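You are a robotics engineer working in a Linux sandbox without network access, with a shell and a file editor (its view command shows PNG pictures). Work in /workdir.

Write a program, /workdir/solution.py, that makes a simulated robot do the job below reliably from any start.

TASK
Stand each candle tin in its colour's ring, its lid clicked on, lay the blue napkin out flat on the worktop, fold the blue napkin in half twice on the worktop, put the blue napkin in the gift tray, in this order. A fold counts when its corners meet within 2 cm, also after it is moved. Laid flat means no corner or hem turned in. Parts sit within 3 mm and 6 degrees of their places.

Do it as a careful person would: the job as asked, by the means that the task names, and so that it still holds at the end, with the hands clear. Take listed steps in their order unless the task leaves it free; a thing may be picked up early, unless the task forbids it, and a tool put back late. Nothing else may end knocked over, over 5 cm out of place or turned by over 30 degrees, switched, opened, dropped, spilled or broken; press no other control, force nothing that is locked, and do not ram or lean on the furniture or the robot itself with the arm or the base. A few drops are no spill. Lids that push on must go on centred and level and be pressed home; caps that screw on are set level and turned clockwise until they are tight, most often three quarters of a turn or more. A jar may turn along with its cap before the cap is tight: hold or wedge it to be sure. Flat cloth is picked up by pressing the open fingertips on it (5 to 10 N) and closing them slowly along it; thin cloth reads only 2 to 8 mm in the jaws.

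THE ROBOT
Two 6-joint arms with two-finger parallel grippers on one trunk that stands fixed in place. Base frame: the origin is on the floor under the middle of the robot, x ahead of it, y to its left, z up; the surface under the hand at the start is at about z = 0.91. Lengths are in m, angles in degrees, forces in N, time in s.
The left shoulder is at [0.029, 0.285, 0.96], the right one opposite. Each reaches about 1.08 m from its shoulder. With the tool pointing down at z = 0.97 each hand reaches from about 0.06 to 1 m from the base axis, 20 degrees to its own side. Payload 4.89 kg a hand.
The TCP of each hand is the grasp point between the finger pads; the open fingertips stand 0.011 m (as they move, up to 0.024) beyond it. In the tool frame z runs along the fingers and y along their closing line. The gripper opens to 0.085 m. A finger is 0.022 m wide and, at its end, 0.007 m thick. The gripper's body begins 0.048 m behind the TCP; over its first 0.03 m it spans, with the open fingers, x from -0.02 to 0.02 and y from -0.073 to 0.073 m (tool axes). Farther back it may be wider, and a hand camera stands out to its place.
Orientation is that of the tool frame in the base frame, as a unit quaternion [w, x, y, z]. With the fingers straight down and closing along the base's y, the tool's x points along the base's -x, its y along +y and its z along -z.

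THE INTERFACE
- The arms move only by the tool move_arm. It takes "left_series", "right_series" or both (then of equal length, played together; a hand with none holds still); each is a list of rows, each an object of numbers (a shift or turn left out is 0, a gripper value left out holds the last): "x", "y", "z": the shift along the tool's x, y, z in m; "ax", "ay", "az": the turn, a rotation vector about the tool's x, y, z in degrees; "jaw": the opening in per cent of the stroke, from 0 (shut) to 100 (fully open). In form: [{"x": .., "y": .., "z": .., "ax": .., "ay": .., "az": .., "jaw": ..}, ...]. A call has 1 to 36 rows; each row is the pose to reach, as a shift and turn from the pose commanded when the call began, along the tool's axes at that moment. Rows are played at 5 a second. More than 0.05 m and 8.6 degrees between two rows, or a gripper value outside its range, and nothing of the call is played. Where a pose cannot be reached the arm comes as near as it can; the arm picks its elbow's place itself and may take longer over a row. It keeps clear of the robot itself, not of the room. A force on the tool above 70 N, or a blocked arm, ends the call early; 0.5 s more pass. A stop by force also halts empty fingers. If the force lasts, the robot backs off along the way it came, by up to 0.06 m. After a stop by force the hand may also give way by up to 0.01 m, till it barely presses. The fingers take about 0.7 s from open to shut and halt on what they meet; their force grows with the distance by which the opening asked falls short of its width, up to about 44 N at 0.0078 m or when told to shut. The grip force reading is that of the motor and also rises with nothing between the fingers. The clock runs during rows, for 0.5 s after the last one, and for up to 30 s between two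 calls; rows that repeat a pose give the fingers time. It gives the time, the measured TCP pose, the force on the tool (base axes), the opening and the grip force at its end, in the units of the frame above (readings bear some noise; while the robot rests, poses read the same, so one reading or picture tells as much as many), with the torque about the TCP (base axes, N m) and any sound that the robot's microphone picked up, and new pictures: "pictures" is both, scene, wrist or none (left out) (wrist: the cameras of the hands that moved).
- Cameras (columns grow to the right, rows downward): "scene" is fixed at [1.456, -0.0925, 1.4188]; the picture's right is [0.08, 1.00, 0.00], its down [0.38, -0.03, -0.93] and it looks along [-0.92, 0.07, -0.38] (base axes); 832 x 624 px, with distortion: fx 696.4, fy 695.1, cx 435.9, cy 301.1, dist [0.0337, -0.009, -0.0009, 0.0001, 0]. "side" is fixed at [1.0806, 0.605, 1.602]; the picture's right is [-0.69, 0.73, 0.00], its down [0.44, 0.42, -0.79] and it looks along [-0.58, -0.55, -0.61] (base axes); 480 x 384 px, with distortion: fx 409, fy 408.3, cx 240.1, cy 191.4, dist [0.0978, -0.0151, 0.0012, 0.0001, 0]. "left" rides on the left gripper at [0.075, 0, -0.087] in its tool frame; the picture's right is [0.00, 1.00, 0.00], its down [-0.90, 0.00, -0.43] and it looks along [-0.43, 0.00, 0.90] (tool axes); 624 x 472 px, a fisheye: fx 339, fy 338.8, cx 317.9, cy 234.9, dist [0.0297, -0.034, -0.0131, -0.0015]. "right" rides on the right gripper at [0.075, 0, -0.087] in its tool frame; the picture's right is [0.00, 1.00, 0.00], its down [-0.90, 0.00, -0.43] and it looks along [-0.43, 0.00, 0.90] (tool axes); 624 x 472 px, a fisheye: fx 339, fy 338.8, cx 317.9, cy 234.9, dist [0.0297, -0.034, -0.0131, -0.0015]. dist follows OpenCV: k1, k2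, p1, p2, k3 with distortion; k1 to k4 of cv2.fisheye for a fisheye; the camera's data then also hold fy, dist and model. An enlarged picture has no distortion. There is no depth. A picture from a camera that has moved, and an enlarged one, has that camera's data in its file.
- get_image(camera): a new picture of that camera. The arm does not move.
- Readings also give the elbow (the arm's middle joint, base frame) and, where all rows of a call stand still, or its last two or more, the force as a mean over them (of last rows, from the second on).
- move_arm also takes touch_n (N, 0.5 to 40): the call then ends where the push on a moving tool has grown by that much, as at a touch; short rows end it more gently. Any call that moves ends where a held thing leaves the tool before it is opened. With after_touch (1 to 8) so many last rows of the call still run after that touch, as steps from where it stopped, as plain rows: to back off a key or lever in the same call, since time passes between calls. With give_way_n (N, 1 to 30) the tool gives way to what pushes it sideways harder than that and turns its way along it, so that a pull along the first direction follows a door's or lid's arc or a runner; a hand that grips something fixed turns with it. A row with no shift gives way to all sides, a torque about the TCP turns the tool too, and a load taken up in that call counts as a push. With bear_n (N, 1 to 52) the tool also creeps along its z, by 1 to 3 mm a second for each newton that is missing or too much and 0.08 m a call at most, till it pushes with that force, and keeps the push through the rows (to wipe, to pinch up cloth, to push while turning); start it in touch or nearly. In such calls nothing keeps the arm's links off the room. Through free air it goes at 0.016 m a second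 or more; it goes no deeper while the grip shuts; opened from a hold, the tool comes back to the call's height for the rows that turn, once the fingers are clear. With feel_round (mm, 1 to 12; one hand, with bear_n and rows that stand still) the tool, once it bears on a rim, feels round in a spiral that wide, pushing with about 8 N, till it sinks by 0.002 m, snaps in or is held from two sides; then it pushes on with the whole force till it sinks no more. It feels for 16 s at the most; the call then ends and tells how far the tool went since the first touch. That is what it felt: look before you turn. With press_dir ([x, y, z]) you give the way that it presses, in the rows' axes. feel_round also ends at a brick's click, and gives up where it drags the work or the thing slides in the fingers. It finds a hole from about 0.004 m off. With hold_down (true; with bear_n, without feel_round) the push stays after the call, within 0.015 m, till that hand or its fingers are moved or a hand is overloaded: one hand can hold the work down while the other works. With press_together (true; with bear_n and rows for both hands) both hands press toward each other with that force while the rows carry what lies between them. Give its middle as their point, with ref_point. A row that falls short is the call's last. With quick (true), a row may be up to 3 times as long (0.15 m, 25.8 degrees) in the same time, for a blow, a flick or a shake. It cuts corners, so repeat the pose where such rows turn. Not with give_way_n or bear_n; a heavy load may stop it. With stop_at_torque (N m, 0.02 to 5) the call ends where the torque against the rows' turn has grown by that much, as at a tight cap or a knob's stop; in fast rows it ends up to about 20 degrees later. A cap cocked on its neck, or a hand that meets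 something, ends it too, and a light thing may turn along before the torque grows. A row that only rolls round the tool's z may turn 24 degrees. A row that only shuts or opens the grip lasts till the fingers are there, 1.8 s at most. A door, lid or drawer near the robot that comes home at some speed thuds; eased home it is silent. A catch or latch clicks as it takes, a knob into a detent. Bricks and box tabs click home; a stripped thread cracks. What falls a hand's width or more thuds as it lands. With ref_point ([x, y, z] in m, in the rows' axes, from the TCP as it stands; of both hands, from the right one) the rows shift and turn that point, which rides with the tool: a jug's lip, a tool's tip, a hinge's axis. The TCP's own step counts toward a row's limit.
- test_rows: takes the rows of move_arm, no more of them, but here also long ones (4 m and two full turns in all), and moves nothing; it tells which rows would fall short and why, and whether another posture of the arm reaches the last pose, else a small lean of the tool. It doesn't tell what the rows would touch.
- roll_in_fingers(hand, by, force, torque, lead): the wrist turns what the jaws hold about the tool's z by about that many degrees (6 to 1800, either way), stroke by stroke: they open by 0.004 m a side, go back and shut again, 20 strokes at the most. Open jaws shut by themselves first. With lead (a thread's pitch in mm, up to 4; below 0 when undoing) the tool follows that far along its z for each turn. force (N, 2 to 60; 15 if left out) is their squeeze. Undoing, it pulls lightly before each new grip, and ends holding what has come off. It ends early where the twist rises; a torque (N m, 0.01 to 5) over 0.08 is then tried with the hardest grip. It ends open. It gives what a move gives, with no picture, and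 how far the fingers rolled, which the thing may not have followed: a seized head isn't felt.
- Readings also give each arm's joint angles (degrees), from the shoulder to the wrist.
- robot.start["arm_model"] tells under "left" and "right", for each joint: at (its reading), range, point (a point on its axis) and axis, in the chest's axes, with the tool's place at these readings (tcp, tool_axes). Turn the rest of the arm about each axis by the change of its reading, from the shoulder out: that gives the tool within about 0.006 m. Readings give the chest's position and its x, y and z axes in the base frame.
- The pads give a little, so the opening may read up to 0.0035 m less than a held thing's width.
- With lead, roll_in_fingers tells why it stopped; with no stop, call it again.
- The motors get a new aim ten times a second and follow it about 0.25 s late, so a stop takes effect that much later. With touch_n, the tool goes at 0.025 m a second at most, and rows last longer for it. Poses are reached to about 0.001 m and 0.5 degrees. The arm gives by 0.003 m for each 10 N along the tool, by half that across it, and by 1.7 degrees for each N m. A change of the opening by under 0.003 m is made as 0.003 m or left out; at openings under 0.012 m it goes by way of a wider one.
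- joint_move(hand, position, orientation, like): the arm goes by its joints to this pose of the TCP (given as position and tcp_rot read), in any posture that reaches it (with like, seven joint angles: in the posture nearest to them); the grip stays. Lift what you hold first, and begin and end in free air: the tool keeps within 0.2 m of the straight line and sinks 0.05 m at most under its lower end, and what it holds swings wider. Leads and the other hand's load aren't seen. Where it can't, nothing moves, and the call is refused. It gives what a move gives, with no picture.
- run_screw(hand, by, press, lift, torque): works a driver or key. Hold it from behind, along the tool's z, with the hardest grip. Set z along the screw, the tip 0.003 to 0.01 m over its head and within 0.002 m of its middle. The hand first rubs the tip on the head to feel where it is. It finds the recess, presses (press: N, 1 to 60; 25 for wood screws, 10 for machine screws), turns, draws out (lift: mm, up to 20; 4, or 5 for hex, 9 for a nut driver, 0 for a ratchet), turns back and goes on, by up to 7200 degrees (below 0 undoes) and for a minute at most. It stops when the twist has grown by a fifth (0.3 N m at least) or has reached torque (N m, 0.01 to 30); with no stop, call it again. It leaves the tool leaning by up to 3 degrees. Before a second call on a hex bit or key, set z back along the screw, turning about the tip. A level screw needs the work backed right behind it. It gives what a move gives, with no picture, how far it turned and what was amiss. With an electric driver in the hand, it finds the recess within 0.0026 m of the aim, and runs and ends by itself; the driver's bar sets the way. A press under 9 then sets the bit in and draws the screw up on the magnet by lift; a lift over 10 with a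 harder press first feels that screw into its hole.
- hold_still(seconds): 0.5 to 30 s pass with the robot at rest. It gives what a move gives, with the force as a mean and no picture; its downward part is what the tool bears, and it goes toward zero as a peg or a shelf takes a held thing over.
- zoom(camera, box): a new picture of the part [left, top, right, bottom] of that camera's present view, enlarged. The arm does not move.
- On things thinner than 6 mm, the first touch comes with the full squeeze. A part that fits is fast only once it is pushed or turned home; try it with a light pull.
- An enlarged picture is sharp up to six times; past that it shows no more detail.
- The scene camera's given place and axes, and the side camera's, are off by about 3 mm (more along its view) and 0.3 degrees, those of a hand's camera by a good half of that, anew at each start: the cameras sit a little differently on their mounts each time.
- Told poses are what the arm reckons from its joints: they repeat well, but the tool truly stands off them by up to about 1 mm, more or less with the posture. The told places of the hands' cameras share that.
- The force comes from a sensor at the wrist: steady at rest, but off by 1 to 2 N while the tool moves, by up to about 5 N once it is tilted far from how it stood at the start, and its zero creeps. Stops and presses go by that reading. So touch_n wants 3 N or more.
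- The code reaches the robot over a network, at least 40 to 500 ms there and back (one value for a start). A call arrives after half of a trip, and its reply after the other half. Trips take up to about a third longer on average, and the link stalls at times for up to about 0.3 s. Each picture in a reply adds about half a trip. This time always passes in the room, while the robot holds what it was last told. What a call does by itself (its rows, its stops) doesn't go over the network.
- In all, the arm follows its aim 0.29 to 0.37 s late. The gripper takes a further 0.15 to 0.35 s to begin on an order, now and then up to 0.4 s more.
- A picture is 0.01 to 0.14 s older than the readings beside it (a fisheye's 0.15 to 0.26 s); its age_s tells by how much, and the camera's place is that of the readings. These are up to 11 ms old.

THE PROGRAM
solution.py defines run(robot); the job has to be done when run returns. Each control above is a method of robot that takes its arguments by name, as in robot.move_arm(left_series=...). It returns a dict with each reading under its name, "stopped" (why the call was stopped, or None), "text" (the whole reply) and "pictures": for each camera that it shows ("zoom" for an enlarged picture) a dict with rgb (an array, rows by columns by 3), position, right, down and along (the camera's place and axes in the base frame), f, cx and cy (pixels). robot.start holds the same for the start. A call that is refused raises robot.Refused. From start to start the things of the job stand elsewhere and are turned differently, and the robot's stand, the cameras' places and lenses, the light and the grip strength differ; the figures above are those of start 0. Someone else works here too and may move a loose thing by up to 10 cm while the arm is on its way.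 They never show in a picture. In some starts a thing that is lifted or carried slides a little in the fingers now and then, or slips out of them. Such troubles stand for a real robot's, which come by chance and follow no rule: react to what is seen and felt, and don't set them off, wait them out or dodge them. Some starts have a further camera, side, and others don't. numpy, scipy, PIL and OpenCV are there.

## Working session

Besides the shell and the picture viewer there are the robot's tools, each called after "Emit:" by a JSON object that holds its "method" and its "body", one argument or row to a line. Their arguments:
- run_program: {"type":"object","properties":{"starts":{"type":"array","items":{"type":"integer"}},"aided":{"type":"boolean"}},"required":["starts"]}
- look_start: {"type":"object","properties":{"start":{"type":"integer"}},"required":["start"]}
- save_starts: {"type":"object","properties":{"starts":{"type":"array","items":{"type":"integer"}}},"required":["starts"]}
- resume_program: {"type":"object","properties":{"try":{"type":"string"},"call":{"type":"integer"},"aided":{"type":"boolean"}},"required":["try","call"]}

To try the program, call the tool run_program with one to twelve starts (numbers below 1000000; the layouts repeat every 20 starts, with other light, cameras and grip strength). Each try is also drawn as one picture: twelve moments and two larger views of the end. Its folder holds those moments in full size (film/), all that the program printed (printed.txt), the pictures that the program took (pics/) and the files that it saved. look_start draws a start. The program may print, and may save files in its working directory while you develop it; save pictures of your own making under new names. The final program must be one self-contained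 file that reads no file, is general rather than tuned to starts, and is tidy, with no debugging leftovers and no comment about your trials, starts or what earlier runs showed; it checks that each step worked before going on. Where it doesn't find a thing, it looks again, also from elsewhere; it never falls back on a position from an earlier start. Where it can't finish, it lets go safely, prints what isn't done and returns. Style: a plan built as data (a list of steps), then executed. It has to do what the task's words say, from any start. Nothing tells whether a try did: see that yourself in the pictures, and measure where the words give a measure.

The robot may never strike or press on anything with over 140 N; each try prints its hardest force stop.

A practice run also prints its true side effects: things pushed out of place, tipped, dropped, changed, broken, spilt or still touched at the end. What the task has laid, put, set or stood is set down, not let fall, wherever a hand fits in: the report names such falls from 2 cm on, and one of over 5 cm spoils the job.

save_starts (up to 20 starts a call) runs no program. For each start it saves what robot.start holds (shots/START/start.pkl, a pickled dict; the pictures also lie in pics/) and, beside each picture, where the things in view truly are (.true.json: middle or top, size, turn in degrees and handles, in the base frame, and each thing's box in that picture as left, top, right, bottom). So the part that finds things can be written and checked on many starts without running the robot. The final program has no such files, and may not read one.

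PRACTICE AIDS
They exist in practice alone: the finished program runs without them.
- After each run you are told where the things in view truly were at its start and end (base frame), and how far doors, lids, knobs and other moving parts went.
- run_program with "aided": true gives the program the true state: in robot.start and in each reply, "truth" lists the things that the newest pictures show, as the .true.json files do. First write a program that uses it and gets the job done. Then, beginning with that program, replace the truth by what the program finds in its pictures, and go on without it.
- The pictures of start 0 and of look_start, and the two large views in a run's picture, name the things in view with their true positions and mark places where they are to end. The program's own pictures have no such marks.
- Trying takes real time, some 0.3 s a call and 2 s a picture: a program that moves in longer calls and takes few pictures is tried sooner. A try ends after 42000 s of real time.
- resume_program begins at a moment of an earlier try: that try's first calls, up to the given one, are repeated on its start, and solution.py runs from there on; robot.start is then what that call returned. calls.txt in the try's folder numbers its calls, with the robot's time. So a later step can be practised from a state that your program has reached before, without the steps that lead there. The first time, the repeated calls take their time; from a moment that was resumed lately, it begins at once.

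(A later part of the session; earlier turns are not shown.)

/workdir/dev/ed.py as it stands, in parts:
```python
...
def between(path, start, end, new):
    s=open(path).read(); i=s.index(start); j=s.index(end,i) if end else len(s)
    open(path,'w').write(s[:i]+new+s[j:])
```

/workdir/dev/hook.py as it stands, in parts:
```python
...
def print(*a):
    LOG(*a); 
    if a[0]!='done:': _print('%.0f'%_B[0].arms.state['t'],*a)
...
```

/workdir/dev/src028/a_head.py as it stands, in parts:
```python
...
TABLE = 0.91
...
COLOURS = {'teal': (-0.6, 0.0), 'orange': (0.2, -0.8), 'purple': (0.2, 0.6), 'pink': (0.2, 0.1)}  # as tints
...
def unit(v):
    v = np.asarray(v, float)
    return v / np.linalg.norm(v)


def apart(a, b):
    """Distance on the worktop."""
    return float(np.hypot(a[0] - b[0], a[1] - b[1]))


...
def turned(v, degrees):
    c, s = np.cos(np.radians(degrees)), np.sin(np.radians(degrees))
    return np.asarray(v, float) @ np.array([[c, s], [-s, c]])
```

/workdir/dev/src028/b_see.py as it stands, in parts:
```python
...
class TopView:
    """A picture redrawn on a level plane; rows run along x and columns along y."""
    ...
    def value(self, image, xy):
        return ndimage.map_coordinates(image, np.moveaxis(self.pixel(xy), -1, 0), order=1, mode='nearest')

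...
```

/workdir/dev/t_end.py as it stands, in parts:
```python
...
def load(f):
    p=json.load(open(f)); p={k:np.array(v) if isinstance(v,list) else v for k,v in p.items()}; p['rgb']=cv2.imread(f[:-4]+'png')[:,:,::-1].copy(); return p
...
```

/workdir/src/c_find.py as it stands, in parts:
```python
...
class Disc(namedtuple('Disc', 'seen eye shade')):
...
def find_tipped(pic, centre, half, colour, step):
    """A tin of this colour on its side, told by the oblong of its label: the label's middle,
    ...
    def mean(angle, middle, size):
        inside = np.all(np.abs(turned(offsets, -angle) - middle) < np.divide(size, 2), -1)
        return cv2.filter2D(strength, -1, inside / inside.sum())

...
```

```bash
cd /workdir && cat src/g_napkin.py
```

```text
# ---------------------------------------------------------------- the napkin: looking and holding

OVERHANG = 0.015  # how far the napkin's end stands over the worktop's edge to be gripped
SCOOP = -60  # lean of a hand that grips it there
ABREAST = 0.05  # half the distance between two hands that hold one end of the folded napkin
CLOSE = 0.063  # half the least distance between two upright hands
EVEN, REACHING = (12, 12), (2, 25)  # how far the left and the right one then lean away from the other

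# Length and breadth of the napkin's blue as seen from above, and how far an outline may be off them.
Form = namedtuple('Form', 'long short slack blunt bulge')
FLAT = Form(0.288, 0.285, 0.012, 0.0085, 0.018)
DOG_EARED = Form(0.288, 0.283, 0.014, 0.035, 0.03)
DOUBLED = Form(0.283, 0.142, 0.014, 0.02, 0.014)
QUARTERED = Form(0.147, 0.145, 0.015, 0.02, 0.014)


def lane(bench):
    """y of the middle of the strip of worktop on which the napkin is worked."""
    return bench.tray[1] - 0.475


def bed(bench):
    """The middle of the napkin's place in the tray."""
    return bench.tray + turned(NAPKIN_BED, bench.tray_turn)


def look_at_napkin(bench, xy=None, height=0.42):
    """Finds the napkin and looks at it from straight above."""
    home = np.array([bench.edge + 0.16, lane(bench)])
    for guess in (home if xy is None else xy, home + [0, 0.22], home - [0, 0.25], home + [0.18, 0]):
        for _ in range(3):
            pic = bench.look_down('left' if guess[1] > -0.08 else 'right', guess, height)
            view = TopView(pic, guess, 0.3, TABLE + 0.002)
            mask = blue(view) * (view.xy[..., 0] > bench.edge - 0.06)
            points = outline(view, mask)
            if points is None:
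                break
            cloth = Cloth(view, mask, points)
            LOGCLOTH(cloth)
            if apart(cloth.centre, guess) < 0.06:
                return cloth
            guess = cloth.centre
    raise Trouble('the napkin is not to be seen')


def lies_as(cloth, form):
    """Whether the outline is a clean rectangle of this form."""
    short, long = sorted((cloth.sides[:2] + cloth.sides[2:]) / 2)
    return (cloth.blunt.max() < form.blunt and cloth.bulge < form.bulge and np.abs(cloth.sides[:2] - cloth.sides[2:]).max() < 0.02
            and max(abs(long - form.long), abs(short - form.short)) < form.slack)


def last_seen(bench):
    """The napkin as the step before left it or, after a trouble, as it is now."""
    cloth, bench.cloth = bench.cloth or look_at_napkin(bench), None
    return cloth


def pair(middle, height, half, turn=0.0, lean=0.0, yaw=None, width=0.0, splay=(0, 0)):
    """Both hands, half from the middle on either side, leaning about the line between them.
    Their cameras are on the outside, unless a yaw is given for both."""
    return {hand: within_reach(hand, by_tips(at(middle + turned([0, side * half], turn), TABLE + height),
                                             width, turn + (yaw or -90 * side), turned([0, lean], turn), outward))
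            for (hand, side), outward in zip(SIDE.items(), splay)}


def pair_of(left, right):
    """Middle, half distance and turn of two spots."""
    return (left + right) / 2, apart(left, right) / 2, heading(turned(left - right, -90))


def go_through(arms, stations, **options):
    return arms.go({hand: [station[hand] for station in stations] for hand in stations[0]}, **options)


def part(arms, xy, splay):
    """Takes the two hands up over xy and away from each other."""
    go_through(arms, [pair(xy, 0.16, ABREAST, lean=-30, splay=splay), pair([xy[0], min(xy[1], 0.1)], 0.18, 0.2, lean=-20)])


def come_down(bench, spots, width):
    """Brings the fingertips of the hands just over their spots on the worktop, given as (xy, yaw)."""
    arms = bench.arms
    close = len(spots) == 2 and apart(*(xy for xy, _ in spots.values())) < 2 * CLOSE
    goals = {hand: within_reach(hand, by_tips(at(xy, TABLE + 0.004 + 0.002 * close), width, yaw, splay=EVEN[0] * close))
             for hand, (xy, yaw) in spots.items()}
    above = {hand: within_reach(hand, shifted(goal, z=0.06)) for hand, goal in goals.items()}
    if len(goals) == 1:
        bench.travel(*next(iter(above.items())), width=width)
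    else:
        arms.go({hand: [within_reach(hand, shifted(p, y=0.08 * SIDE[hand] * close, z=SAFE + 0.03 - p[2])), p]
                 for hand, p in above.items()}, width=width)
    arms.move({hand: shifted(goal, z=0.015) for hand, goal in goals.items()}, step=0.02)
    arms.move(goals, step=0.008)


def holds_cloth(arms, hand, least=0.0006, most=0.0135):
    return least < arms.width(hand) < most


def check_held(arms, hands=HANDS):
    LOG('held', [(arms.width(h), arms.state[h + '_finger_force'], np.round(arms.force(h), 1).tolist()) for h in hands])
    if not all(holds_cloth(arms, hand) for hand in hands):
        raise Trouble('the cloth slipped out of the fingers')


def pinch(bench, spots, width):
    """Presses the open fingertips on the cloth and closes them along it."""
    arms = bench.arms
    come_down(bench, spots, width)
    widths = [width, width, *np.linspace(width, 0, 6), 0, 0]
    arms.play({hand: [(arms.aim[hand], w) for w in widths] for hand in spots}, bear_n=7)
    arms.move({hand: shifted(arms.measured(hand), z=0.002) for hand in spots}, width=0.0, rest=2)
    LOG('held', [(arms.width(h), arms.state[h + '_finger_force'], np.round(arms.force(h), 1).tolist()) for h in spots])
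    if not all(holds_cloth(arms, hand, least=0.00135) for hand in spots):
        raise Trouble('the fingers did not take the cloth')


def pull_taut(arms, place, half):
    """Draws the hands apart till the cloth between them is taut; place gives their poses for a half distance."""
    arms.move(place(half), step=0.004, touch_n=3)
    check_held(arms)
    tips = [arms.measured(h)[:3] + attitude(arms.measured(h)).apply([0, 0, fingertips(0)]) for h in HANDS]
    return apart(*tips) / 2 - 0.0015


def lift_off(arms, hands):
    """Lifts the fingertips off the cloth, and the hands away from each other."""
    arms.go({hand: [within_reach(hand, p) for p in (shifted(arms.aim[hand], z=0.04), shifted(raised(arms.aim[hand], SAFE), y=0.06 * SIDE[hand]))]
             for hand in hands})


def slide(bench, cloth, shifts):
    """Draws the left and the right side of the napkin along x, with fingertips pressed on its leading end."""
    arms, ahead = bench.arms, np.mean(shifts) > 0
    spots = {}
    for hand, k, shift in zip(HANDS, (3, 2) if ahead else (0, 1), shifts):
        xy = cloth.nearest(cloth.corners[k]) + turned([-0.03 if ahead else 0.03, -0.02 * SIDE[hand]], cloth.turn)
        spots[hand] = (np.array([max(xy[0], bench.edge + 0.014 - min(shift, 0)), xy[1]]), -90 * SIDE[hand])
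    if spots['left'][0][1] - spots['right'][0][1] < 0.09:
        spots = {'left': (cloth.heart, 0)}
    come_down(bench, spots, 0.026)
    ends = {hand: shifted(arms.aim[hand], shift, 0.001 * SIDE[hand]) for hand, shift in zip(spots, shifts)}
    arms.play({hand: [(arms.aim[hand], None)] * 2 for hand in spots}, bear_n=7)
    arms.move({hand: within_reach(hand, raised(end, arms.aim[hand][2])) for hand, end in ends.items()},
              step=0.01, rest=1, bear_n=7)
    lift_off(arms, spots)
    return look_at_napkin(bench, cloth.centre + [np.mean(shifts), 0])


def open_corner(bench, cloth, k):
    """Holds the napkin down with one hand. The other sweeps a turned-up corner outward, just clear of
    the cloth under it, and presses it flat."""
    arms, corner, depth = bench.arms, cloth.corners[k], cloth.blunt[k]
    sweeper, holder = HANDS if k in (0, 3) else HANDS[::-1]
    out, run = unit(corner - cloth.centre), 0.024 + 2 * depth
    yaw = (heading(out) + 90) % 180 - 90 - 90 * SIDE[sweeper]
    come_down(bench, {sweeper: (corner - run * out, yaw), holder: (corner - 0.28 * out, -90 * SIDE[holder])}, 0.0)
    arms.bear(holder, 8, hold_down=True)
    arms.bear(sweeper, 4, rows=2)
    clear = shifted(arms.measured(sweeper), z=0.003)
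    arms.move({sweeper: clear}, rest=1)
    LOG('clear', np.round(arms.measured(sweeper) - clear, 4)[2], arms.force(sweeper))
    arms.move({sweeper: within_reach(sweeper, shifted(clear, *(run - depth / 2) * out))}, step=0.006, touch_n=5)
    LOG('swept', k, arms.force(sweeper), arms.force(holder))
    arms.bear(sweeper, 10, rows=12)
    lift_off(arms, HANDS)
    return look_at_napkin(bench, cloth.centre)


def lay_down(bench, hands):
    """Trails the cloth that these hands hold down onto the middle of the worktop."""
    arms = bench.arms
    height = max(np.mean([arms.aim[hand][2] for hand in hands]) - TABLE, 0.1)
    for other in set(HANDS) - set(hands):
        arms.move({other: [raised(arms.aim[other], TABLE + height), pose((0.5, lane(bench) + 0.45 * SIDE[other], 1.2))]})
    x, y = np.mean([arms.aim[hand][:2] for hand in hands], axis=0)
    for place in ((x, y, height), (bench.edge + 0.08 + 0.7 * height, lane(bench), height), (bench.edge + 0.08, lane(bench), 0.04)):
        shift = np.add(place, [0, 0, TABLE]) - np.mean([arms.aim[hand][:3] for hand in hands], axis=0)
        arms.move({hand: within_reach(hand, shifted(arms.aim[hand], *shift)) for hand in hands}, step=0.03)
    bench.hem_faces = (1, 0)


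# ---------------------------------------------------------------- the napkin: laying it flat

def fetch_back(bench, cloth):
    """Takes the napkin off the tray and onto the worktop."""
    arms = bench.arms
    pinch(bench, {'left': (cloth.heart, -90)}, 0.04)
    arms.go({'left': within_reach('left', raised(arms.aim['left'], TABLE + 0.3))}, step=0.03)
    lay_down(bench, ['left'])
    arms.grip(['left'], 0.03)


def all_on_top(bench, cloth):
    """Draws the napkin in till none of it hangs over the worktop's edge."""
    for _ in range(3):
        if cloth.points[:, 0].min() > bench.edge + 0.003:
            break
        spread = cloth.area > 0.7 * NAPKIN ** 2
        shifts = bench.edge + NAPKIN + 0.024 - cloth.corners[[3, 2], 0]
        cloth = slide(bench, cloth, np.maximum(shifts, 0.01) if spread else (0.07, 0.07))
    return cloth


def shake_out(bench, cloth):
    """Lifts the napkin by the ends of a hem, draws it taut and trails it over the worktop.
    A whole hem is let go just beyond the edge, where it drops open."""
    arms, y = bench.arms, lane(bench)
    corners = sorted(find_hem(cloth.view, cloth.mask, bench.hem_faces), key=lambda corner: -corner.xy[1])
    depth = (0.011, 0.016, 0.021)[bench.misses % 3]
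    spots = {hand: (c.xy + 0.011 * c.along + depth * c.inward, heading(turned(c.along, 90 * SIDE[hand])) - 90 * SIDE[hand])
             for hand, c in zip(HANDS, corners)}
    LOG('hem', spots)
    bench.misses += 1
    pinch(bench, spots, 0.032)
    bench.misses = 0
    middle, half, turn = pair_of(*(xy for xy, _ in spots.values()))
    arms.go({hand: within_reach(hand, shifted(arms.aim[hand], z=0.06)) for hand in HANDS}, step=0.03)
    high, splay = np.array([bench.edge + 0.2, y]), EVEN if half < CLOSE else (0, 0)
    go_through(arms, [pair(middle + (high - middle) * t, 0.08 + 0.215 * t, half, turn * (1 - t), -20 * t, splay=splay)
                      for t in (0.3, 0.65, 1)], step=0.04)
    FAIL('drop', bench)
    check_held(arms)
    half = pull_taut(arms, lambda h: pair(high, 0.295, h, lean=-20, splay=splay), 0.145)
    LOG('half', half)
    bench.hem_faces = (1, 0)
    end = bench.edge + (0 if half > 0.1 else 0.06)
    way = ((0.32, 0.29, -35), (0.32, 0.285, -35), (0.28, 0.225, -30), (0.12, 0.05, -5), (0.03, 0.01, 0), (-0.008, 0.006, 0))
    go_through(arms, [pair([min(end + x, bench.edge + 0.32), y], z, half, lean=lean, splay=splay) for x, z, lean in way], step=0.03)
    check_held(arms)
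    arms.go(pair([end - 0.02, y], 0.006, half, splay=splay), width=0.03, rest=2)
    go_through(arms, [pair([end - 0.02, y], 0.12, half, splay=splay), pair([end, y], 0.13, max(half, 0.13))])


def lay_flat(bench):
    cloth = look_at_napkin(bench)
    if cloth.centre[1] > bed(bench)[1] - 0.12:
        fetch_back(bench, cloth)
        cloth = look_at_napkin(bench)
    shake_out(bench, all_on_top(bench, cloth))
    cloth = all_on_top(bench, look_at_napkin(bench, np.array([bench.edge + 0.13, lane(bench)])))
    for k in range(4):
        if lies_as(cloth, DOG_EARED) and cloth.blunt[k] > FLAT.blunt:
            cloth = all_on_top(bench, open_corner(bench, cloth, k))
    if not lies_as(cloth, FLAT) or cloth.points[:, 0].min() < bench.edge:
        if cloth.area > 0.8 * NAPKIN ** 2:
            tucked_under = lies_as(cloth, DOG_EARED) and cloth.blunt[2:].max() > FLAT.blunt
            bench.hem_faces = (1, 0) if tucked_under else (-1, 0)
        raise Trouble('it does not lie flat yet')
    bench.cloth = cloth


# ---------------------------------------------------------------- the napkin: folding it and putting it in

def near_end(bench, cloth, form):
    """The left and the right corner of the folded napkin's near end.
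    An end that stands far over the edge droops, so the doubled napkin is also measured from its far end."""
    ends = cloth.corners[:2].copy()
    if form is DOUBLED:
        ends[:, 0] = np.minimum(ends[:, 0] - STRIPE * (not bench.white_far),
                                cloth.corners[[3, 2], 0] + STRIPE * bench.white_far - NAPKIN - 0.002)
    return ends


def end_at_edge(bench, cloth, form):
    """Checks the napkin's folded form, and slides it till its near end stands the right way over the edge."""
    for _ in range(4):
        over = bench.edge - near_end(bench, cloth, form)[:, 0]
        LOG('near end', np.round(over, 4), bench.white_far)
        in_shape = lies_as(cloth, form)
        if in_shape and over.min() > 0.004 and over.max() < 0.027 and 0.01 < over.mean() < 0.023:
            return cloth
        drooping = over.max() > 0.022 and abs(cloth.sides[2] - form.short) < form.slack and cloth.area > 0.75 * form.long * form.short
        if not (in_shape or drooping) or np.abs(over).max() > 0.12 or cloth.sides[1] < cloth.sides[0] - 0.03:
            break
        cloth = slide(bench, cloth, over - OVERHANG if in_shape else over - 0.012)
    raise Rumpled('it does not lie neatly folded at the edge')


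def fold_once(bench):
    """Lifts the napkin along its middle line and lays it down doubled, one end over the worktop's edge."""
    arms, cloth = bench.arms, last_seen(bench)
    if not lies_as(cloth, FLAT):
        raise Rumpled('it does not lie flat any more')
    left, right = cloth.middle_of(3), cloth.middle_of(1)
    across, inset = unit(left - right), 0.012
    white_left = cloth.whiteness(3) > cloth.whiteness(1)
    left, right = left + across * (STRIPE * white_left - inset), right - across * (STRIPE * (not white_left) - inset)
    bench.hem_faces, bench.white_far = (-1, 0), white_left
    pinch(bench, {'left': (left, heading(across)), 'right': (right, heading(across))}, 0.034)
    middle, half, turn = pair_of(left, right)

    def hanging(xy, half, turn):
        return pair(xy, 0.17, half, turn, yaw=90)

    arms.go(hanging(middle, half, turn), step=0.025)
    half = pull_taut(arms, lambda h: hanging(middle, h, turn), half + 0.008)
    LOG('half', half, white_left, cloth.whiteness(3), cloth.whiteness(1))
    crease = np.array([bench.edge - OVERHANG + NAPKIN / 2, min(lane(bench) + 0.11, 0.125)])

    def along(run, z, lean):
        return pair(crease + [0, run], z, half, -90, lean, yaw=90)

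    start = crease - [0, 0.22]
    go_through(arms, [hanging(middle + (start - middle) * t, half, turn - (90 + turn) * t)
                      for t in np.linspace(0, 1, 9)[1:]], rest=2)
    check_held(arms)
    way = ((-0.22, 0.142, 0), (-0.15, 0.119, -10), (-0.1, 0.083, -20), (-0.05, 0.035, -35), (0, 0.012, -35))
    go_through(arms, [along(*stop) for stop in way], step=0.02)
    check_held(arms)
    bench.hem_faces = (0, -1)
    arms.go(along(0, 0.016, -35), width=max(map(arms.width, HANDS)) + 0.012, rest=2)
    go_through(arms, [along(0.025, 0.03, -35), along(0.025, 0.09, -20)], step=0.015)
    arms.go({hand: pose((bench.edge + 0.1, 0.22 * SIDE[hand], SAFE + 0.07)) for hand in HANDS})
    bench.cloth = end_at_edge(bench, look_at_napkin(bench, crease - [0, 0.07]), DOUBLED)
    FAIL('f1', bench)


def grip_overhang(bench, y, splay):
    """Takes all layers of the end that stands over the worktop's edge between the fingers of both hands."""
    arms = bench.arms

    def lower_tips(run, z, width):
        middle = np.array([run, z]) + turned([width / 2, 0], -SCOOP)
        return pair([bench.edge + middle[0], y], middle[1], ABREAST, lean=SCOOP, width=width, splay=splay)

    go_through(arms, [pair([bench.edge + 0.05, y], 0.16, half, lean=-20, width=0.06, splay=splay) for half in (0.17, ABREAST)]
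               + [lower_tips(-0.045, 0.03, 0.06)], width=0.06)
    go_through(arms, [lower_tips(-0.042, -0.036, 0.06), lower_tips(-0.022, -0.036, 0.06)], step=0.02)
    arms.move(lower_tips(-0.008, -0.036, 0.06), step=0.005, touch_n=8)
    rise = [(z, w, w) for z, w in zip(np.linspace(-0.032, -0.008, 6), np.linspace(0.055, 0.03, 6))]
    rise += [(-0.008, 0.03, w) for w in (0.03, 0.02, 0.01, 0, 0, 0, 0)]
    arms.play({hand: [(lower_tips(-0.008, z, w)[hand], opening) for z, w, opening in rise] for hand in HANDS})
    LOG('held', [(arms.width(h), arms.state[h + '_finger_force'], np.round(arms.force(h), 1).tolist()) for h in HANDS])
    if not all(holds_cloth(arms, hand, 0.0012, 0.008) for hand in HANDS):
        arms.grip(HANDS, 0.03, rows=4)
        go_through(arms, [lower_tips(-0.05, -0.008, 0.03), lower_tips(-0.05, 0.04, 0.03)], step=0.01)
        part(arms, [bench.edge + 0.05, y], splay)
        raise Trouble('the fingers did not take its end cleanly')


def fold_again(bench):
    """Draws the doubled napkin over the edge by one end till the other end stands over it, and lays end on end."""
    arms, cloth = bench.arms, last_seen(bench)
    if lies_as(cloth, QUARTERED):
        bench.cloth = cloth
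        return
    (x, y), half, askew = pair_of(*near_end(bench, end_at_edge(bench, cloth, DOUBLED), DOUBLED))
    grip_overhang(bench, y, EVEN)
    bench.white_far = not bench.white_far
    bite = bench.edge + 0.001 - x
    flap = NAPKIN / 2 - bite

    def along(run, z, lean):
        return pair([bench.edge - OVERHANG + run, y], z, ABREAST, lean=lean, splay=EVEN)

    def page(angle):
        return NAPKIN / 2 + flap * np.cos(np.radians(angle)), 0.012 + 0.8 * flap * np.sin(np.radians(angle))

    way = ((0.035, 0.05, -55), (0.06, 0.15, -35), (0.05, 0.25, -20), (0.03, 0.3, -15), (-0.04, 0.3, -15))
    go_through(arms, [along(*stop) for stop in way], step=0.03, rest=3)
    check_held(arms)
    way = ((-0.04, 0.24, -10), (0.03, 0.2, -5), (0.12, 0.14, 0), (0.21, 0.06, 15), (NAPKIN - bite - 0.005, 0.018, 20))
    go_through(arms, [along(*stop) for stop in way], step=0.02)
    check_held(arms)
    go_through(arms, [along(*page(angle), 20 - angle * 20 / 105) for angle in range(15, 106, 15)], step=0.02, rest=2)
    found = find_end(bench.eyes.picture('left'), np.array([bench.edge, y]))
    if not found:
        raise Rumpled('its other end is not to be seen')
    corner, turn = found
    base = corner - turned([STRIPE * (not bench.white_far), half], turn)
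    LOG('base', np.round(base - [bench.edge, y], 4), round(turn, 1), round(askew, 1))

    def over_base(run, z, lean, width=0.0):
        return pair(base + turned([run, 0], turn), z, ABREAST, turn - askew, lean, width=width, splay=EVEN)

    go_through(arms, [over_base(*page(angle), SCOOP * min((angle - 105) / 60, 1)) for angle in range(120, 181, 15)], step=0.02)
    check_held(arms)
    gap = max(map(arms.width, HANDS)) + 0.01
    arms.go(over_base(bite, 0.01 + gap / 2, SCOOP, gap), width=gap, rest=3)
    go_through(arms, [over_base(-0.022, 0.008 + gap / 2, SCOOP, gap), over_base(-0.025, 0.05, -40, gap)], step=0.01)
    part(arms, [bench.edge + 0.05, y], EVEN)
    bench.cloth = end_at_edge(bench, look_at_napkin(bench, base + [NAPKIN / 4, 0], 0.3), QUARTERED)
    FAIL('f2', bench)


def lies_in_tray(bench, cloth):
    return apart(cloth.centre, bed(bench)) < 0.03 and lies_as(cloth, QUARTERED)


def put_in_tray(bench):
    """Grips all layers of the folded napkin, carries it to the tray and lays it in, creased side first."""
    arms, cloth = bench.arms, last_seen(bench)
    if lies_in_tray(bench, cloth):
        return
    bench.survey_tray()
    (x, y), _, askew = pair_of(*near_end(bench, end_at_edge(bench, cloth, QUARTERED), QUARTERED))
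    grip_overhang(bench, y, REACHING)

    def in_bed(run, z, lean, width=0.0):
        return pair(bed(bench) + turned([run + bench.edge - OVERHANG - x, 0], bench.tray_turn), TRAY_FLOOR - TABLE + z,
                    ABREAST, bench.tray_turn - askew, lean, width=width, splay=REACHING)

    lift = ((0.015, 0.05, -55), (0.05, 0.13, -50), (0.07, 0.19, -50))
    go_through(arms, [pair([bench.edge + run, y], z, ABREAST, lean=lean, splay=REACHING) for run, z, lean in lift]
               + [in_bed(0.03, 0.185, -50), in_bed(0.061, 0.16, -50)], step=0.025, rest=3)
    check_held(arms)
    way = ((0.061, 0.13, -50), (0.034, 0.11, -50), (0.002, 0.085, -50), (-0.026, 0.055, -45), (-0.044, 0.028, -40),
           (-0.048, 0.016, -35), (-0.054, 0.016, -35))
    go_through(arms, [in_bed(*stop) for stop in way], step=0.012)
    check_held(arms)
    gap = max(map(arms.width, HANDS)) + 0.013
    arms.go(in_bed(-0.055, 0.02, -35, gap), width=gap, rest=3)
    go_through(arms, [in_bed(-0.073, 0.042, -35, gap), in_bed(-0.08, 0.1, -35, gap)], step=0.01)
    part(arms, bed(bench) - [0.06, 0], REACHING)
    FAIL('tray', bench)
    if not lies_in_tray(bench, look_at_napkin(bench, bed(bench), 0.3)):
        raise Rumpled('it does not lie folded in its place')
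```

```bash
cd /workdir && cat dev/t_tip.py dev/t_tip2.py tip.sh dev/t_fold2.py dev/ed.py; ls; ls runs 2>/dev/null | tail -30
```

```text
import cv2,numpy as np,pickle,re,glob,sys
LOG=lambda *a:None
src=''.join(open(f'/workdir/src/{n}.py').read() for n in ('a_head','b_see','c_find')); exec(src)
T=[]
for f in sorted(glob.glob('runs/%s_start*/log.txt'%sys.argv[1])):
    L=open(f).read().split('\n'); last=None
    for i,l in enumerate(L):
        m=re.match(r'\d+   q(\d+) (\w+)',l)
        if not m: continue
        p=pickle.load(open(f[:-7]+'q%03d.pkl'%int(m.group(1)),'rb')); p['rgb']=cv2.imdecode(p['png'],1)
        if p['rgb'].shape[0]!=p['rgb'].shape[1]: continue
        r=re.search(r'\[(.*)\] (\d+) (\S+) (\S+) (\S+)',L[i+1]); xy=np.array(r.group(1).split(),float); a=int(r.group(2))
        if last is not None and apart(last,xy)<.002 and a==la: continue
        last,la=xy,a
        v=TopView(p,xy,.045,TABLE+.045,.0006); M=cv2.getRotationMatrix2D((75,75),90-a,1)
        im=cv2.warpAffine(v.rgb,M,(150,150))[:,:,::-1]; im=np.ascontiguousarray((255*(im/255)**.75).astype(np.uint8))
        cv2.putText(im,'%s %s/%s'%r.groups()[2:],(2,12),0,.42,(0,0,0),1); T.append(im)
while len(T)%7: T.append(T[0]*0)
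cv2.imwrite('v/t.jpg',np.vstack([np.hstack(T[i:i+7]) for i in range(0,len(T),7)]))
import cv2,numpy as np,pickle,re,glob,sys
R=[]
LOG=lambda *a:R.append(a)
src=''.join(open(f'/workdir/src/{n}.py').read() for n in ('a_head','b_see','c_find')); exec(src)
for f in sorted(glob.glob('runs/%s_start*/log.txt'%sys.argv[1])):
    L=open(f).read().split('\n'); last=None; mouth=None
    for i,l in enumerate(L):
        if 'TIPPED' in l: mouth=int(l.split()[-1])
        m=re.match(r'\d+   q(\d+) (\w+)',l)
        if not m: continue
        p=pickle.load(open(f[:-7]+'q%03d.pkl'%int(m.group(1)),'rb')); p['rgb']=cv2.imdecode(p['png'],1)
        r=re.search(r'\[(.*)\] (\d+) (\S+) (\S+) (\S+)',L[i+1]); xy=np.array(r.group(1).split(),float); a=int(r.group(2))
        if p['rgb'].shape[0]!=p['rgb'].shape[1]: find_tipped(p,xy,.1,m.group(2),.002); far=R[-1][3]; continue
        if last is not None and apart(last,xy)<.002 and a==la: continue
        last,la=xy,a
        o=find_tipped(p,xy,.05,m.group(2),.001)
        print(m.group(2),'far %.2f near %.2f gleam %.2f %.2f'%(far,*R[-1][3:]),o and round(heading(o[1])%360),mouth)
for s in $2; do echo "== $s"; python3 - runs/$1_start$s/log.txt <<'P'
import sys,re
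t=open(sys.argv[1]).read(); t=re.sub(r'\n +',' ',t)
t=re.sub(r'-?\d\.\d+e[+-]\d+',lambda m:'%.3g'%float(m.group()),t); out=''
for l in t.split('\n'):
    if re.search(r'  fit|discs|seated|touch |LAID|ring tipped|  q\d|done: the (gift|right)|cal |felt',l): continue
    l=re.sub(r'the (\w+) tin stood in its ring',r'\1',re.sub(r' +',' ',l)); l=re.sub(r'^\d+ ','',l)
    if 'SHORT' in l and max(abs(float(x)) for x in re.findall(r'\[([^\]]*)\]',l)[1].split()[:3])<.006: continue
    out+=('\n' if 'TIPPED' in l else ' | ')+l[:110]
print(out[:3000])
P
done
import sys,glob,re,numpy as np,ast
for run in sys.argv[1:]:
  for f in sorted(glob.glob(f'runs/{run}_start*/log.txt')):
    L=open(f).read().split('\n'); out=''; ne=None; F1=None
    for i,l in enumerate(L):
        if 'near end' in l: ne=l.split('near end')[1]
        if ' base ' in l:
            out+=' ne'+re.sub(r'0\.0(\d\d)\d*',r'\1',ne)+' base'+re.sub(r'0\.0(\d\d)\d*',r'\1',l.split('base')[1])
            o=np.argsort(F1[:,0]); top,bot=o[:2],o[2:]; out+=' true1 %s'%((F1[top,0]-EDGE).round().astype(int))
        if 'CLOTH' in l and i+1<len(L) and 'TRUE' in L[i+1]:
            C=np.array(ast.literal_eval(re.search(r'TRUE (\[\[.*\]\])',L[i+1]).group(1)))
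            if 'fold_once' in l: F1=C; m=re.search(r'edge ([\d.]+)',open(f).read().split('cal {')[-1]); EDGE=float(m.group(1))*1000 if m else 0
            elif out and ('fold_again' in l or 'put_in' in l): out+=' %s%s'%(l.split("'")[1][0],(C[top].mean(0)-C[bot].mean(0)).round().astype(int).tolist())
    if out: print(f.split('/')[1][9:],re.sub(r' +',' ',out)[:190])
def sub(path, *pairs):
    s=open(path).read()
    for a,b in pairs:
        assert s.count(a)==1,(path,a,s.count(a))
        s=s.replace(a,b)
    open(path,'w').write(s)
def between(path, start, end, new):
    s=open(path).read(); i=s.index(start); j=s.index(end,i) if end else len(s)
    open(path,'w').write(s[:i]+new+s[j:])
dev
geo.py
grid.py
mk.sh
mkfinal.sh
nap.sh
nap1.sh
pics
pk.py
rows.py
runs
seq.py
sheet.py
shots
solution.py
src
start0
tip.sh
truth.py
v
026_start277
027_start280
027_start282
027_start283
027_start285
027_start287
027_start289
027_start290
027_start291
027_start293
027_start294
027_start295
027_start299
028_start1000
028_start1001
028_start1004
028_start1006
028_start1007
028_start1010
028_start1012
028_start1013
028_start1015
028_start1016
028_start1017
028_start1018
029_start300
029_start304
029_start312
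029_start318
030_start300
```

```bash
cd /workdir && cmp solution.py dev/final_028.py.txt && echo "solution.py = validated build" && python dev/t_tip2.py 029; sh tip.sh 029 "300 304" | cut -c1-900
```

```text
solution.py = validated build
teal far 0.42 near 0.52 gleam 0.22 0.22 325 325
orange far 0.16 near 0.36 gleam 0.13 0.24 250 250
purple far 0.32 near 0.40 gleam 0.08 0.37 350 0
pink far 0.13 near 0.28 gleam 0.18 0.13 55 60
teal far 0.44 near 0.46 gleam 0.10 0.09 145 325
orange far 0.09 near 0.18 gleam 0.45 0.21 25 325
orange far 0.18 near 0.36 gleam 0.09 0.21 250 250
purple far 0.38 near 0.47 gleam 0.34 0.06 0 0
pink far 0.05 near 0.07 gleam 0.13 0.09 None 60
pink far 0.21 near 0.30 gleam 0.24 0.15 20 60
teal far 0.43 near 0.50 gleam 0.18 0.16 145 325
orange far 0.28 near 0.38 gleam 0.13 0.24 250 250
purple far 0.34 near 0.46 gleam 0.31 0.05 0 0
pink far 0.16 near 0.28 gleam 0.18 0.12 55 60
teal far 0.49 near 0.51 gleam 0.07 0.28 325 325
orange far 0.22 near 0.31 gleam 0.14 0.29 250 250
purple far 0.40 near 0.46 gleam 0.38 0.08 0 0
purple far 0.06 near 0.08 gleam 0.09 0.19 None 0
purple far 0.36 near 0.50 gleam 0.40 0.33 165 0
pink far 0.14 near 0.27 gleam 0.36 0.11 60 60
== 300

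TIPPED [0.524, 0.204, 0.935] 90 mouth 325 | tipped [0.519 0.203] 145 0.43 0.04 0.4 | tipped [0.522 0.208] 145 0.53 0.05 0.41 | stand up [ 0.523 -0.082] [ 0.511 -0.08 0.936 -187 -8.28 -64.5] 0.044 | STOOD [0.528, -0.083, 0.927] 0 | done: teal
TIPPED [0.631, 0.371, 0.94] 90 mouth 250 | tipped [0.633 0.377] 70 0.18 0.02 0.31 | tipped [0.633 0.376] 70 0.4 0.31 0.44 | stand up [ 0.523 -0.082] [ 0.511 -0.08 0.936 -187 -8.28 -64.5] 0.04 | STOOD [0.515, -0.081, 0.927] 0 | done: orange
TIPPED [0.523, 0.204, 0.935] 90 mouth 0 | tipped [0.519 0.197] 0 0.36 0.13 0.08 | tipped [0.52 0.202] 175 0.44 0.03 0.23 | stand up [ 0.523 -0.082] [ 0.513 -0.075 0.936 146 -36.2 -54] 0.044 | SHORT right [ 0.513 -0.075 0.956 146 -36.2 -54] [0.001 0.001 0.093 0.212 0.477 0.5 ] [-1.7 -0.6 -1.8] | trouble purple the arm did not get there | SHORT right [ 0.515 -0.074 1.03 146 -35.6 -53.7] [ 0.001 0.001 -0.04 -0.259 -0.079 0.207] [ 8.3 4.6 -14.4] | TEXT ['right'] {} stops so far: 1, the hardest at 184 N | stopped in row 1 (right hand): the force on the tool | trouble purple stopped in row 1 (right hand): the force on the tool passed its limit at 184 N (the readings ar | TEXT ['left'] {} the right forearm leant on something, up to 677 N | hardest press of base, trunk or arm so fa | TEXT ['right'] {} the right forearm leant on something, up to 353 N | hardest press of base, trunk or arm so f | 
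== 304

TIPPED [0.619, -0.142, 0.935] 90 mouth 325 | tipped [ 0.613 -0.143] 145 0.46 0.0 0.18 | tipped [ 0.614 -0.14 ] 145 0.48 0.04 0.55 | SHORT left [ 0.626 -0.146 1.03 -203 12.3 21.1] [-0.004 0.025 0.015 91.7 -4.09 -6.8] [-0.7 -1. 0.7] | trouble teal the arm did not get there | tipped [ 0.613 -0.143] 145 0.46 0.01 0.17 | tipped [ 0.614 -0.14 ] 145 0.48 0.05 0.56 | SHORT left [ 0.626 -0.146 1.03 -203 12.3 21.1] [-0.005 0.025 0.014 91.5 -3.96 -6.75] [-1.2 0. 1.8] | trouble teal the arm did not get there | tipped [ 0.613 -0.143] 145 0.46 0.03 0.17 | tipped [ 0.615 -0.139] 145 0.47 0.09 0.58 | SHORT left [ 0.627 -0.145 1.03 -203 12.3 21.1] [-0.005 0.025 0.015 91.5 -3.9 -7.03] [-0.5 -0.9 0.7] | trouble teal the arm did not get there | trouble orange the fingers did not close on it | tipped [ 0.815 -0.014] 90 0.14 0.19 nan | tipped [0.782 0.036] 0 0.23 0.15 nan
TIPPED [0.727, 0.372, 0.94] 90 mouth 250 | tipped [0.739 0.364] 0 0.2 0.04 0.17 | tipped [0.732 0.374] 70 0.4 0.2 0.41 | stand up [0.62 0.186] [ 0.608 0.182 0.936 -162.678 19.353 -62.052] 0.043 | STOOD [0.616, 0.186, 0.927] 0 | done: orange
TIPPED [0.623, 0.187, 0.935] 90 mouth 0 | tipped [0.618 0.179] 0 0.42 0.15 0.07 | tipped [0.62 0.186] 0 0.52 0.31 0.03 | SHORT right [ 0.634 0.186 1.03 180. 0. 25. ] [-0.008 -0.034 0.019 -106 0.244 -10.1] [-0.5 0.8 0.3] | SHORT left [0.5 0.606 1.15 0. 0. 0. ] [ 0.001 -0.039 -0.001 -0.229 -0.001 -0.344] [0.9 0.5 0.3] | trouble purple the arm did not get there | tipped [0.618 0.179] 0 0.42 0.13 0.05 | tipped [0.621 0.186] 0 0.52 0.34 0.02 | SHORT right [ 0.635 0.186 1.03 180. -0. 25. ] [-0.009 -0.035 0.02 -109 -0.062 -10.4] [-0.2 0.2 0.3] | SHORT left [0.5 0.606 1.15 0. 0. 0. ] [ 0.001 -0.015 0. -0.115 0.344 -0. ] [ 1.2 0.4 -0.2] | trouble purple the arm did not get there | tipped [0.618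 0.179] 0 0.41 0.16 0.07 | tipped [0.62 0.186] 0 0.52 0.32 0.05 | SHORT right [ 0.634 0.186 1.03 180. 0. 25. ] [-0.008 -0.034 0.019 -106 0.377 -10] [-1.2 0.7 0.7] | trouble purple the arm did not get there 
TIPPED [0.662, 0.388, 0.94] 90 mouth 60 | tipped [0.619 0.191] 5 0.23 0.54 0.04 | tipped [0.621 0.186] 0 0.32 0.26 0.1 | stand up [0.62 0.186] [ 0.608 0.182 0.936 -162.678 19.353 -62.052] 0.047 | STOOD [0.62, 0.187, 0.927] 0 | TEXT ['left'] {} stopped in row 6 (left hand): the held thing left the tool; the commanded pose is now the mea | trouble pink stopped in row 6 (left hand): the held thing left the tool | tipped [0.645 0.215] 135 0.12 0.54 0.82 | tipped [0.647 0.213] 70 0.14 0.77 0.94 | stand up [0.62 0.186] [ 0.608 0.182 0.936 -162.678 19.353 -62.052] 0.047 | STOOD [0.628, 0.189, 0.935] 90 | trouble pink it is not where it was seen | tipped [0.629 0.193] 20 0.22 0.02 0.44 | tipped [0.632 0.19 ] 20 0.31 0.03 0.29 | stand up [0.62 0.186] [ 0.608 0.182 0.936 -162.678 19.353 -62.052] 0.048 | STOOD [0.62, 0.187, 0.927] 0 | done: pink | 
```

```bash
cd /workdir && cat > dev/t_tip3.py <<'E'
import cv2,numpy as np,pickle,re,glob,sys
R=[]
LOG=lambda *a:R.append(a)
src=''.join(open(f'/workdir/src/{n}.py').read() for n in ('a_head','b_see','c_find')); exec(src)
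for f in sorted(glob.glob('runs/%s_start*/log.txt'%sys.argv[1])):
    L=open(f).read().split('\n'); last=None; mouth=None
    for i,l in enumerate(L):
        if 'TIPPED' in l: mouth=int(l.split()[-1])
        m=re.match(r'\d+   q(\d+) (\w+)',l)
        if not m: continue
        p=pickle.load(open(f[:-7]+'q%03d.pkl'%int(m.group(1)),'rb')); p['rgb']=cv2.imdecode(p['png'],1)
        r=re.search(r'\[(.*)\] (\d+) (\S+) (\S+) (\S+)',L[i+1]); xy=np.array(r.group(1).split(),float); a=int(r.group(2))
        if p['rgb'].shape[0]!=p['rgb'].shape[1]: continue
        if last is not None and apart(last,xy)<.002 and a==la: continue
        last,la=xy,a
        find_tipped(p,xy,.05,m.group(2),.001); c,k,s=R[-1][1:4]
        if s<.22: continue
        v=TopView(p,xy,.05,TABLE+.045); tone=np.log(v.rgb+20)
        def band(ang,x0,x1,y):
            g=c+turned(np.stack(np.mgrid[x0:x1:.001,-y:y:.001],-1),ang); return np.stack([v.value(tone[...,ch],g) for ch in range(3)],-1)
        def cues(ang):
            n,far=band(ang,.014,.02,.02),band(ang,.027,.033,.02)
            sh=lambda t:(t[...,::2]-t[...,1:2])
            return np.array([n.mean(-1).mean(0).std(), np.linalg.norm(np.median(sh(n)[:,12:28],(0,1))-np.median(sh(far)[:,12:28],(0,1))), np.linalg.norm(n.mean(0)-far.mean(0),axis=-1).mean(), np.linalg.norm(sh(n).mean(0)-sh(far).mean(0),axis=-1).mean()])
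        t=k if np.cos(np.radians(k-mouth))>0 else k+180
        print(f[9:17],m.group(2).ljust(7),s,'open',np.round(cues(t),2),'shut',np.round(cues(t+180),2))
E
python dev/t_tip3.py 029; python dev/t_tip.py 029
```

```text
start300 teal    0.52 open [0.22 0.16 0.9  0.16] shut [0.22 0.04 0.19 0.03]
start300 orange  0.36 open [0.24 0.27 0.71 0.27] shut [0.13 0.12 0.62 0.12]
start300 purple  0.4 open [0.37 0.19 0.74 0.24] shut [0.08 0.03 0.29 0.11]
start300 pink    0.28 open [0.18 0.14 0.4  0.15] shut [0.13 0.02 0.26 0.05]
start304 teal    0.46 open [0.09 0.22 0.65 0.22] shut [0.1  0.02 0.17 0.03]
start304 orange  0.36 open [0.21 0.26 0.6  0.25] shut [0.09 0.08 0.97 0.12]
start304 purple  0.47 open [0.34 0.25 0.66 0.19] shut [0.06 0.01 0.25 0.03]
start304 pink    0.3 open [0.24 0.03 0.1  0.03] shut [0.15 0.18 0.44 0.14]
start312 teal    0.5 open [0.16 0.15 0.56 0.17] shut [0.18 0.04 0.16 0.03]
start312 orange  0.38 open [0.24 0.25 0.81 0.26] shut [0.13 0.06 0.39 0.07]
start312 purple  0.46 open [0.31 0.3  0.62 0.18] shut [0.05 0.01 0.29 0.04]
start312 pink    0.28 open [0.18 0.11 0.43 0.13] shut [0.12 0.05 0.17 0.07]
start318 teal    0.51 open [0.28 0.2  0.96 0.2 ] shut [0.07 0.02 0.32 0.02]
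start318 orange  0.31 open [0.29 0.34 0.84 0.29] shut [0.14 0.12 0.65 0.11]
start318 purple  0.46 open [0.38 0.29 0.73 0.19] shut [0.08 0.01 0.32 0.03]
start318 purple  0.5 open [0.33 0.05 1.12 0.04] shut [0.4  0.34 0.78 0.18]
start318 pink    0.27 open [0.36 0.23 0.59 0.18] shut [0.11 0.05 0.47 0.03]
```

View /workdir/v/t.jpg

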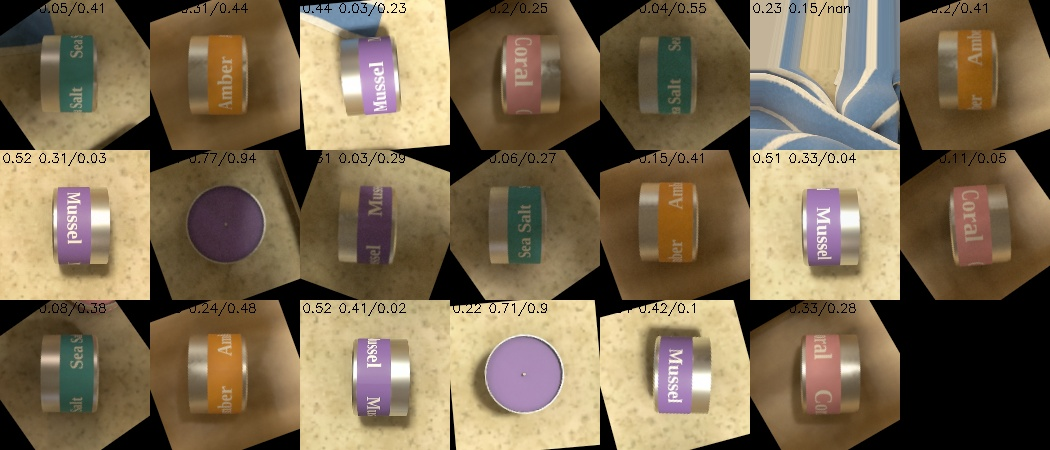

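```bash
cd /workdir && cat > /tmp/p.py <<'E'
import sys; sys.path.insert(0,'dev')
from ed import *
between('src/c_find.py','def find_tipped','def find_slots','''def find_tipped(pic, centre, half, colour, step, least):
    """A tin of this colour on its side, told by the oblong of its label, which has to stand out by least:
    the label's middle and the way to the open end, which has a band of bare metal. None if there is no such tin."""
    view = TopView(pic, centre, half, TABLE + 0.045, step)
    tone = np.log(view.rgb + 20)
    shade = tone[..., ::2] - tone[..., 1:2]
    strength = ndimage.median_filter(shade @ unit(COLOURS[colour]), round(0.014 / step))  # without rings and lettering
    n = round(0.035 / step)
    offsets = step * np.stack(np.mgrid[-n:n + 1, -n:n + 1], -1)

    def mean(angle, middle, size):
        inside = np.all(np.abs(turned(offsets, -angle) - middle) < np.divide(size, 2), -1)
        return cv2.filter2D(strength, -1, inside / inside.sum())

    def contrast(angle):
        around = [mean(angle, (0.014 * way, 0), (0.006, 0.04)) for way in (-1, 1)]
        around += [mean(angle, (0, 0.027 * way), (0.018, 0.006)) for way in (-1, 1)]
        return (mean(angle, (0, 0), (0.019, 0.044)) - np.max(around, 0)) * view.seen

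    scores = np.array([contrast(angle) for angle in range(0, 180, 5)])
    k, i, j = np.unravel_index(scores.argmax(), scores.shape)

    def band(angle, run):
        xy = view.xy[i, j] + turned(np.stack(np.mgrid[0:0.006:0.001, -0.02:0.02:0.001], -1) + [run, 0], angle)
        return np.array([view.value(shade[..., channel], xy).mean(0) for channel in (0, 1)])

    def bareness(angle):
        """How much the band just beside the label differs from what lies beyond the tin."""
        return np.linalg.norm(band(angle, 0.014) - band(angle, 0.027), axis=0).mean()

    LOG('  tipped', np.round(view.xy[i, j], 3), 5 * k, round(scores.max(), 2), round(bareness(5 * k), 2), round(bareness(5 * k + 180), 2))
    return (view.xy[i, j], turned([1, 0], max(5 * k, 5 * k + 180, key=bareness))) if scores.max() > least else None


''')
E
python /tmp/p.py; sed -i 's/find_tipped(p,xy,.1,m.group(2),.002)/find_tipped(p,xy,.1,m.group(2),.002,.1)/; s/find_tipped(p,xy,.05,m.group(2),.001)/find_tipped(p,xy,.05,m.group(2),.001,.22)/' dev/t_tip2.py; python dev/t_tip2.py 029; grep -rn "test_rows" dev/*.py | head -5; grep -h -m3 -i "reach" runs/012_*/printed.txt | head -8 | cut -c1-400; sh tip.sh 029 "312 318" | cut -c1-700
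```

```text
teal far 0.42 near 0.52 gleam 0.03 0.16 325 325
orange far 0.16 near 0.36 gleam 0.11 0.27 250 250
purple far 0.32 near 0.40 gleam 0.11 0.24 350 0
pink far 0.13 near 0.28 gleam 0.15 0.04 55 60
teal far 0.44 near 0.46 gleam 0.03 0.22 325 325
orange far 0.09 near 0.18 gleam 0.09 0.11 None 325
orange far 0.18 near 0.36 gleam 0.12 0.25 250 250
purple far 0.38 near 0.47 gleam 0.19 0.03 0 0
pink far 0.05 near 0.07 gleam 0.50 0.49 None 60
pink far 0.21 near 0.30 gleam 0.03 0.14 200 60
teal far 0.43 near 0.50 gleam 0.03 0.17 325 325
orange far 0.28 near 0.38 gleam 0.06 0.26 250 250
purple far 0.34 near 0.46 gleam 0.18 0.04 0 0
pink far 0.16 near 0.28 gleam 0.14 0.07 55 60
teal far 0.49 near 0.51 gleam 0.02 0.20 325 325
orange far 0.22 near 0.31 gleam 0.10 0.29 250 250
purple far 0.40 near 0.46 gleam 0.19 0.03 0 0
purple far 0.06 near 0.08 gleam 0.54 0.50 None 0
purple far 0.36 near 0.50 gleam 0.18 0.04 165 0
pink far 0.14 near 0.27 gleam 0.19 0.03 60 60
dev/e1.py:13:    print(robot.test_rows(left_series=[dict(x=-0.3,z=0.25)])['text'])
dev/k1.py:23:            t=robot.test_rows(**{h+'_series':rows_of(arms,h,[s[h] for s in st]) for h in HANDS})['text']
dev/k2.py:8:        try: t=robot.test_rows(**{h+'_series':rows_of(arms,h,[np.array(s[h]) for s in st]) for h in HANDS})['text']
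dev/t_path.py:49:        try: t=robot.test_rows(**{h+'_series':rows_of(arms,h,[np.array(s[h]) for s in st]) for h in HANDS})['text']
== 312

TIPPED [0.57, 0.086, 0.935] 90 mouth 325 | tipped [0.565 0.085] 145 0.43 0.02 0.45 | tipped [0.567 0.088] 145 0.51 0.06 0.27 | stand up [0.571 0.086] [ 0.559 0.085 0.936 -173 7.73 -64.5] 0.048 | STOOD [0.57, 0.087, 0.927] 0 | done: teal
TIPPED [0.68, 0.271, 0.94] 90 mouth 250 | tipped [0.683 0.276] 70 0.3 0.01 0.43 | tipped [0.684 0.274] 70 0.43 0.15 0.41 | stand up [0.571 0.086] [ 0.559 0.085 0.936 -173 7.73 -64.5] 0.044 | STOOD [0.565, 0.086, 0.927] 0 | done: orange
TIPPED [0.57, 0.084, 0.935] 90 mouth 0 | tipped [0.566 0.082] 0 0.38 0.24 0.07 | tipped [0.567 0.085] 0 0.51 0.33 0.04 | stand up [0.571 0.086] [ 0.56 0.091 0.936 155 -27.8 -58.8] 0.048 | STOOD [0.571, 0.086, 0.927] 0 | done: purple
TIPPED [0.612, 0.288, 0.94] 90 mouth 60 | tipped [0.611 0.285] 55 0.17 0.31 0.21 | tipped [0.611 0.286] 55 0.28 0.11 0.05 | stand up [0.571 0.086] [ 0.559 0.085 0.936 -173 7.73 -64.5] 0.044 | STOOD [0.564, 0.085, 0.927] 0 | done: pink | 
== 318
 | trouble teal the fingers did not close on it
TIPPED [0.543, -0.181, 0.935] 90 mouth 325 | tipped [ 0.539 -0.182] 140 0.5 0.02 0.15 | tipped [ 0.541 -0.179] 145 0.53 0.08 0.38 | SHORT left [ 0.552 -0.187 1.03 -215 14.3 20.5] [-0.004 0.016 0.008 54.5 -2.82 -3.88] [-0.3 0.5 0.5] | trouble teal the arm did not get there | tipped [ 0.539 -0.182] 140 0.47 0.01 0.15 | tipped [ 0.541 -0.179] 145 0.53 0.03 0.36 | SHORT left [ 0.552 -0.187 1.03 -215 14.3 20.5] [-0.003 0.016 0.008 54.4 -2.93 -3.8] [-0.1 0. -0.1] | trouble teal the arm did not get there
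TIPPED [0.579, 0.423, 0.94] 90 mouth 250 | tipped [0.581 0.428] 70 0.23 0.02 0.32 | tipped [0.582 0.427] 70 0.36 0.24 0.48 | stand up [0.472 0.236] [ 0.46 0.233 0.936 -164.066 17.845 -62.502] 0.046 | STOOD [0.466, 0.235, 0.927] 0 | done: orange
TIPPED [0.472, 0.238, 0.935] 90 mouth 0 | tipped [0.469 0.234] 0 0.43 0.2 0.03 | tipped [0.469 0.239] 0 0.52 0.41 0.02 | stand up [0.472 0.236] [ 0.46 0.239 0.936 167.869 -13.659 -63.549] 0.05 | SHORT right [ 0.46 0.239 0.956 167.869 -13.659 -63.549] [ 0.002 -0 0.105 1.06 1.35 6.01] [-0.5 -0.4 -0.9] | trouble purple the arm did not get there | SHORT right [ 0.462 0.239 0.93 168.932 -12.314 -57.536] [ 0.001 -0. 0.028 0.013 0.025 0.153] [-0.4 -0.5 -0.5] | tipped [0.465 0.232] 70 0.17 0.62 0.56 | tipped [0.469 0.236] 85 0.22 0.71 0.9 | stand up [0.472 0.236] [ 0.46 0.239 0.936 167.869 -13.659 -63.549] 0.05 | SHORT right [ 0.46 0.239 0.956 167.869 -13.659 -63.549] [ 0 -0.002 0.104 -7.7 3.41 5.63
TIPPED [0.511, 0.437, 0.94] 90 mouth 60 | tipped [0.511 0.434] 55 0.15 0.35 0.17 | tipped [0.511 0.434] 60 0.27 0.33 0.28 | stand up [ 0.472 -0.004] [ 0.46 -0.003 0.936 -186 -6.59 -64.7] 0.042 | STOOD [0.467, -0.003, 0.927] 0 | done: pink | 
```

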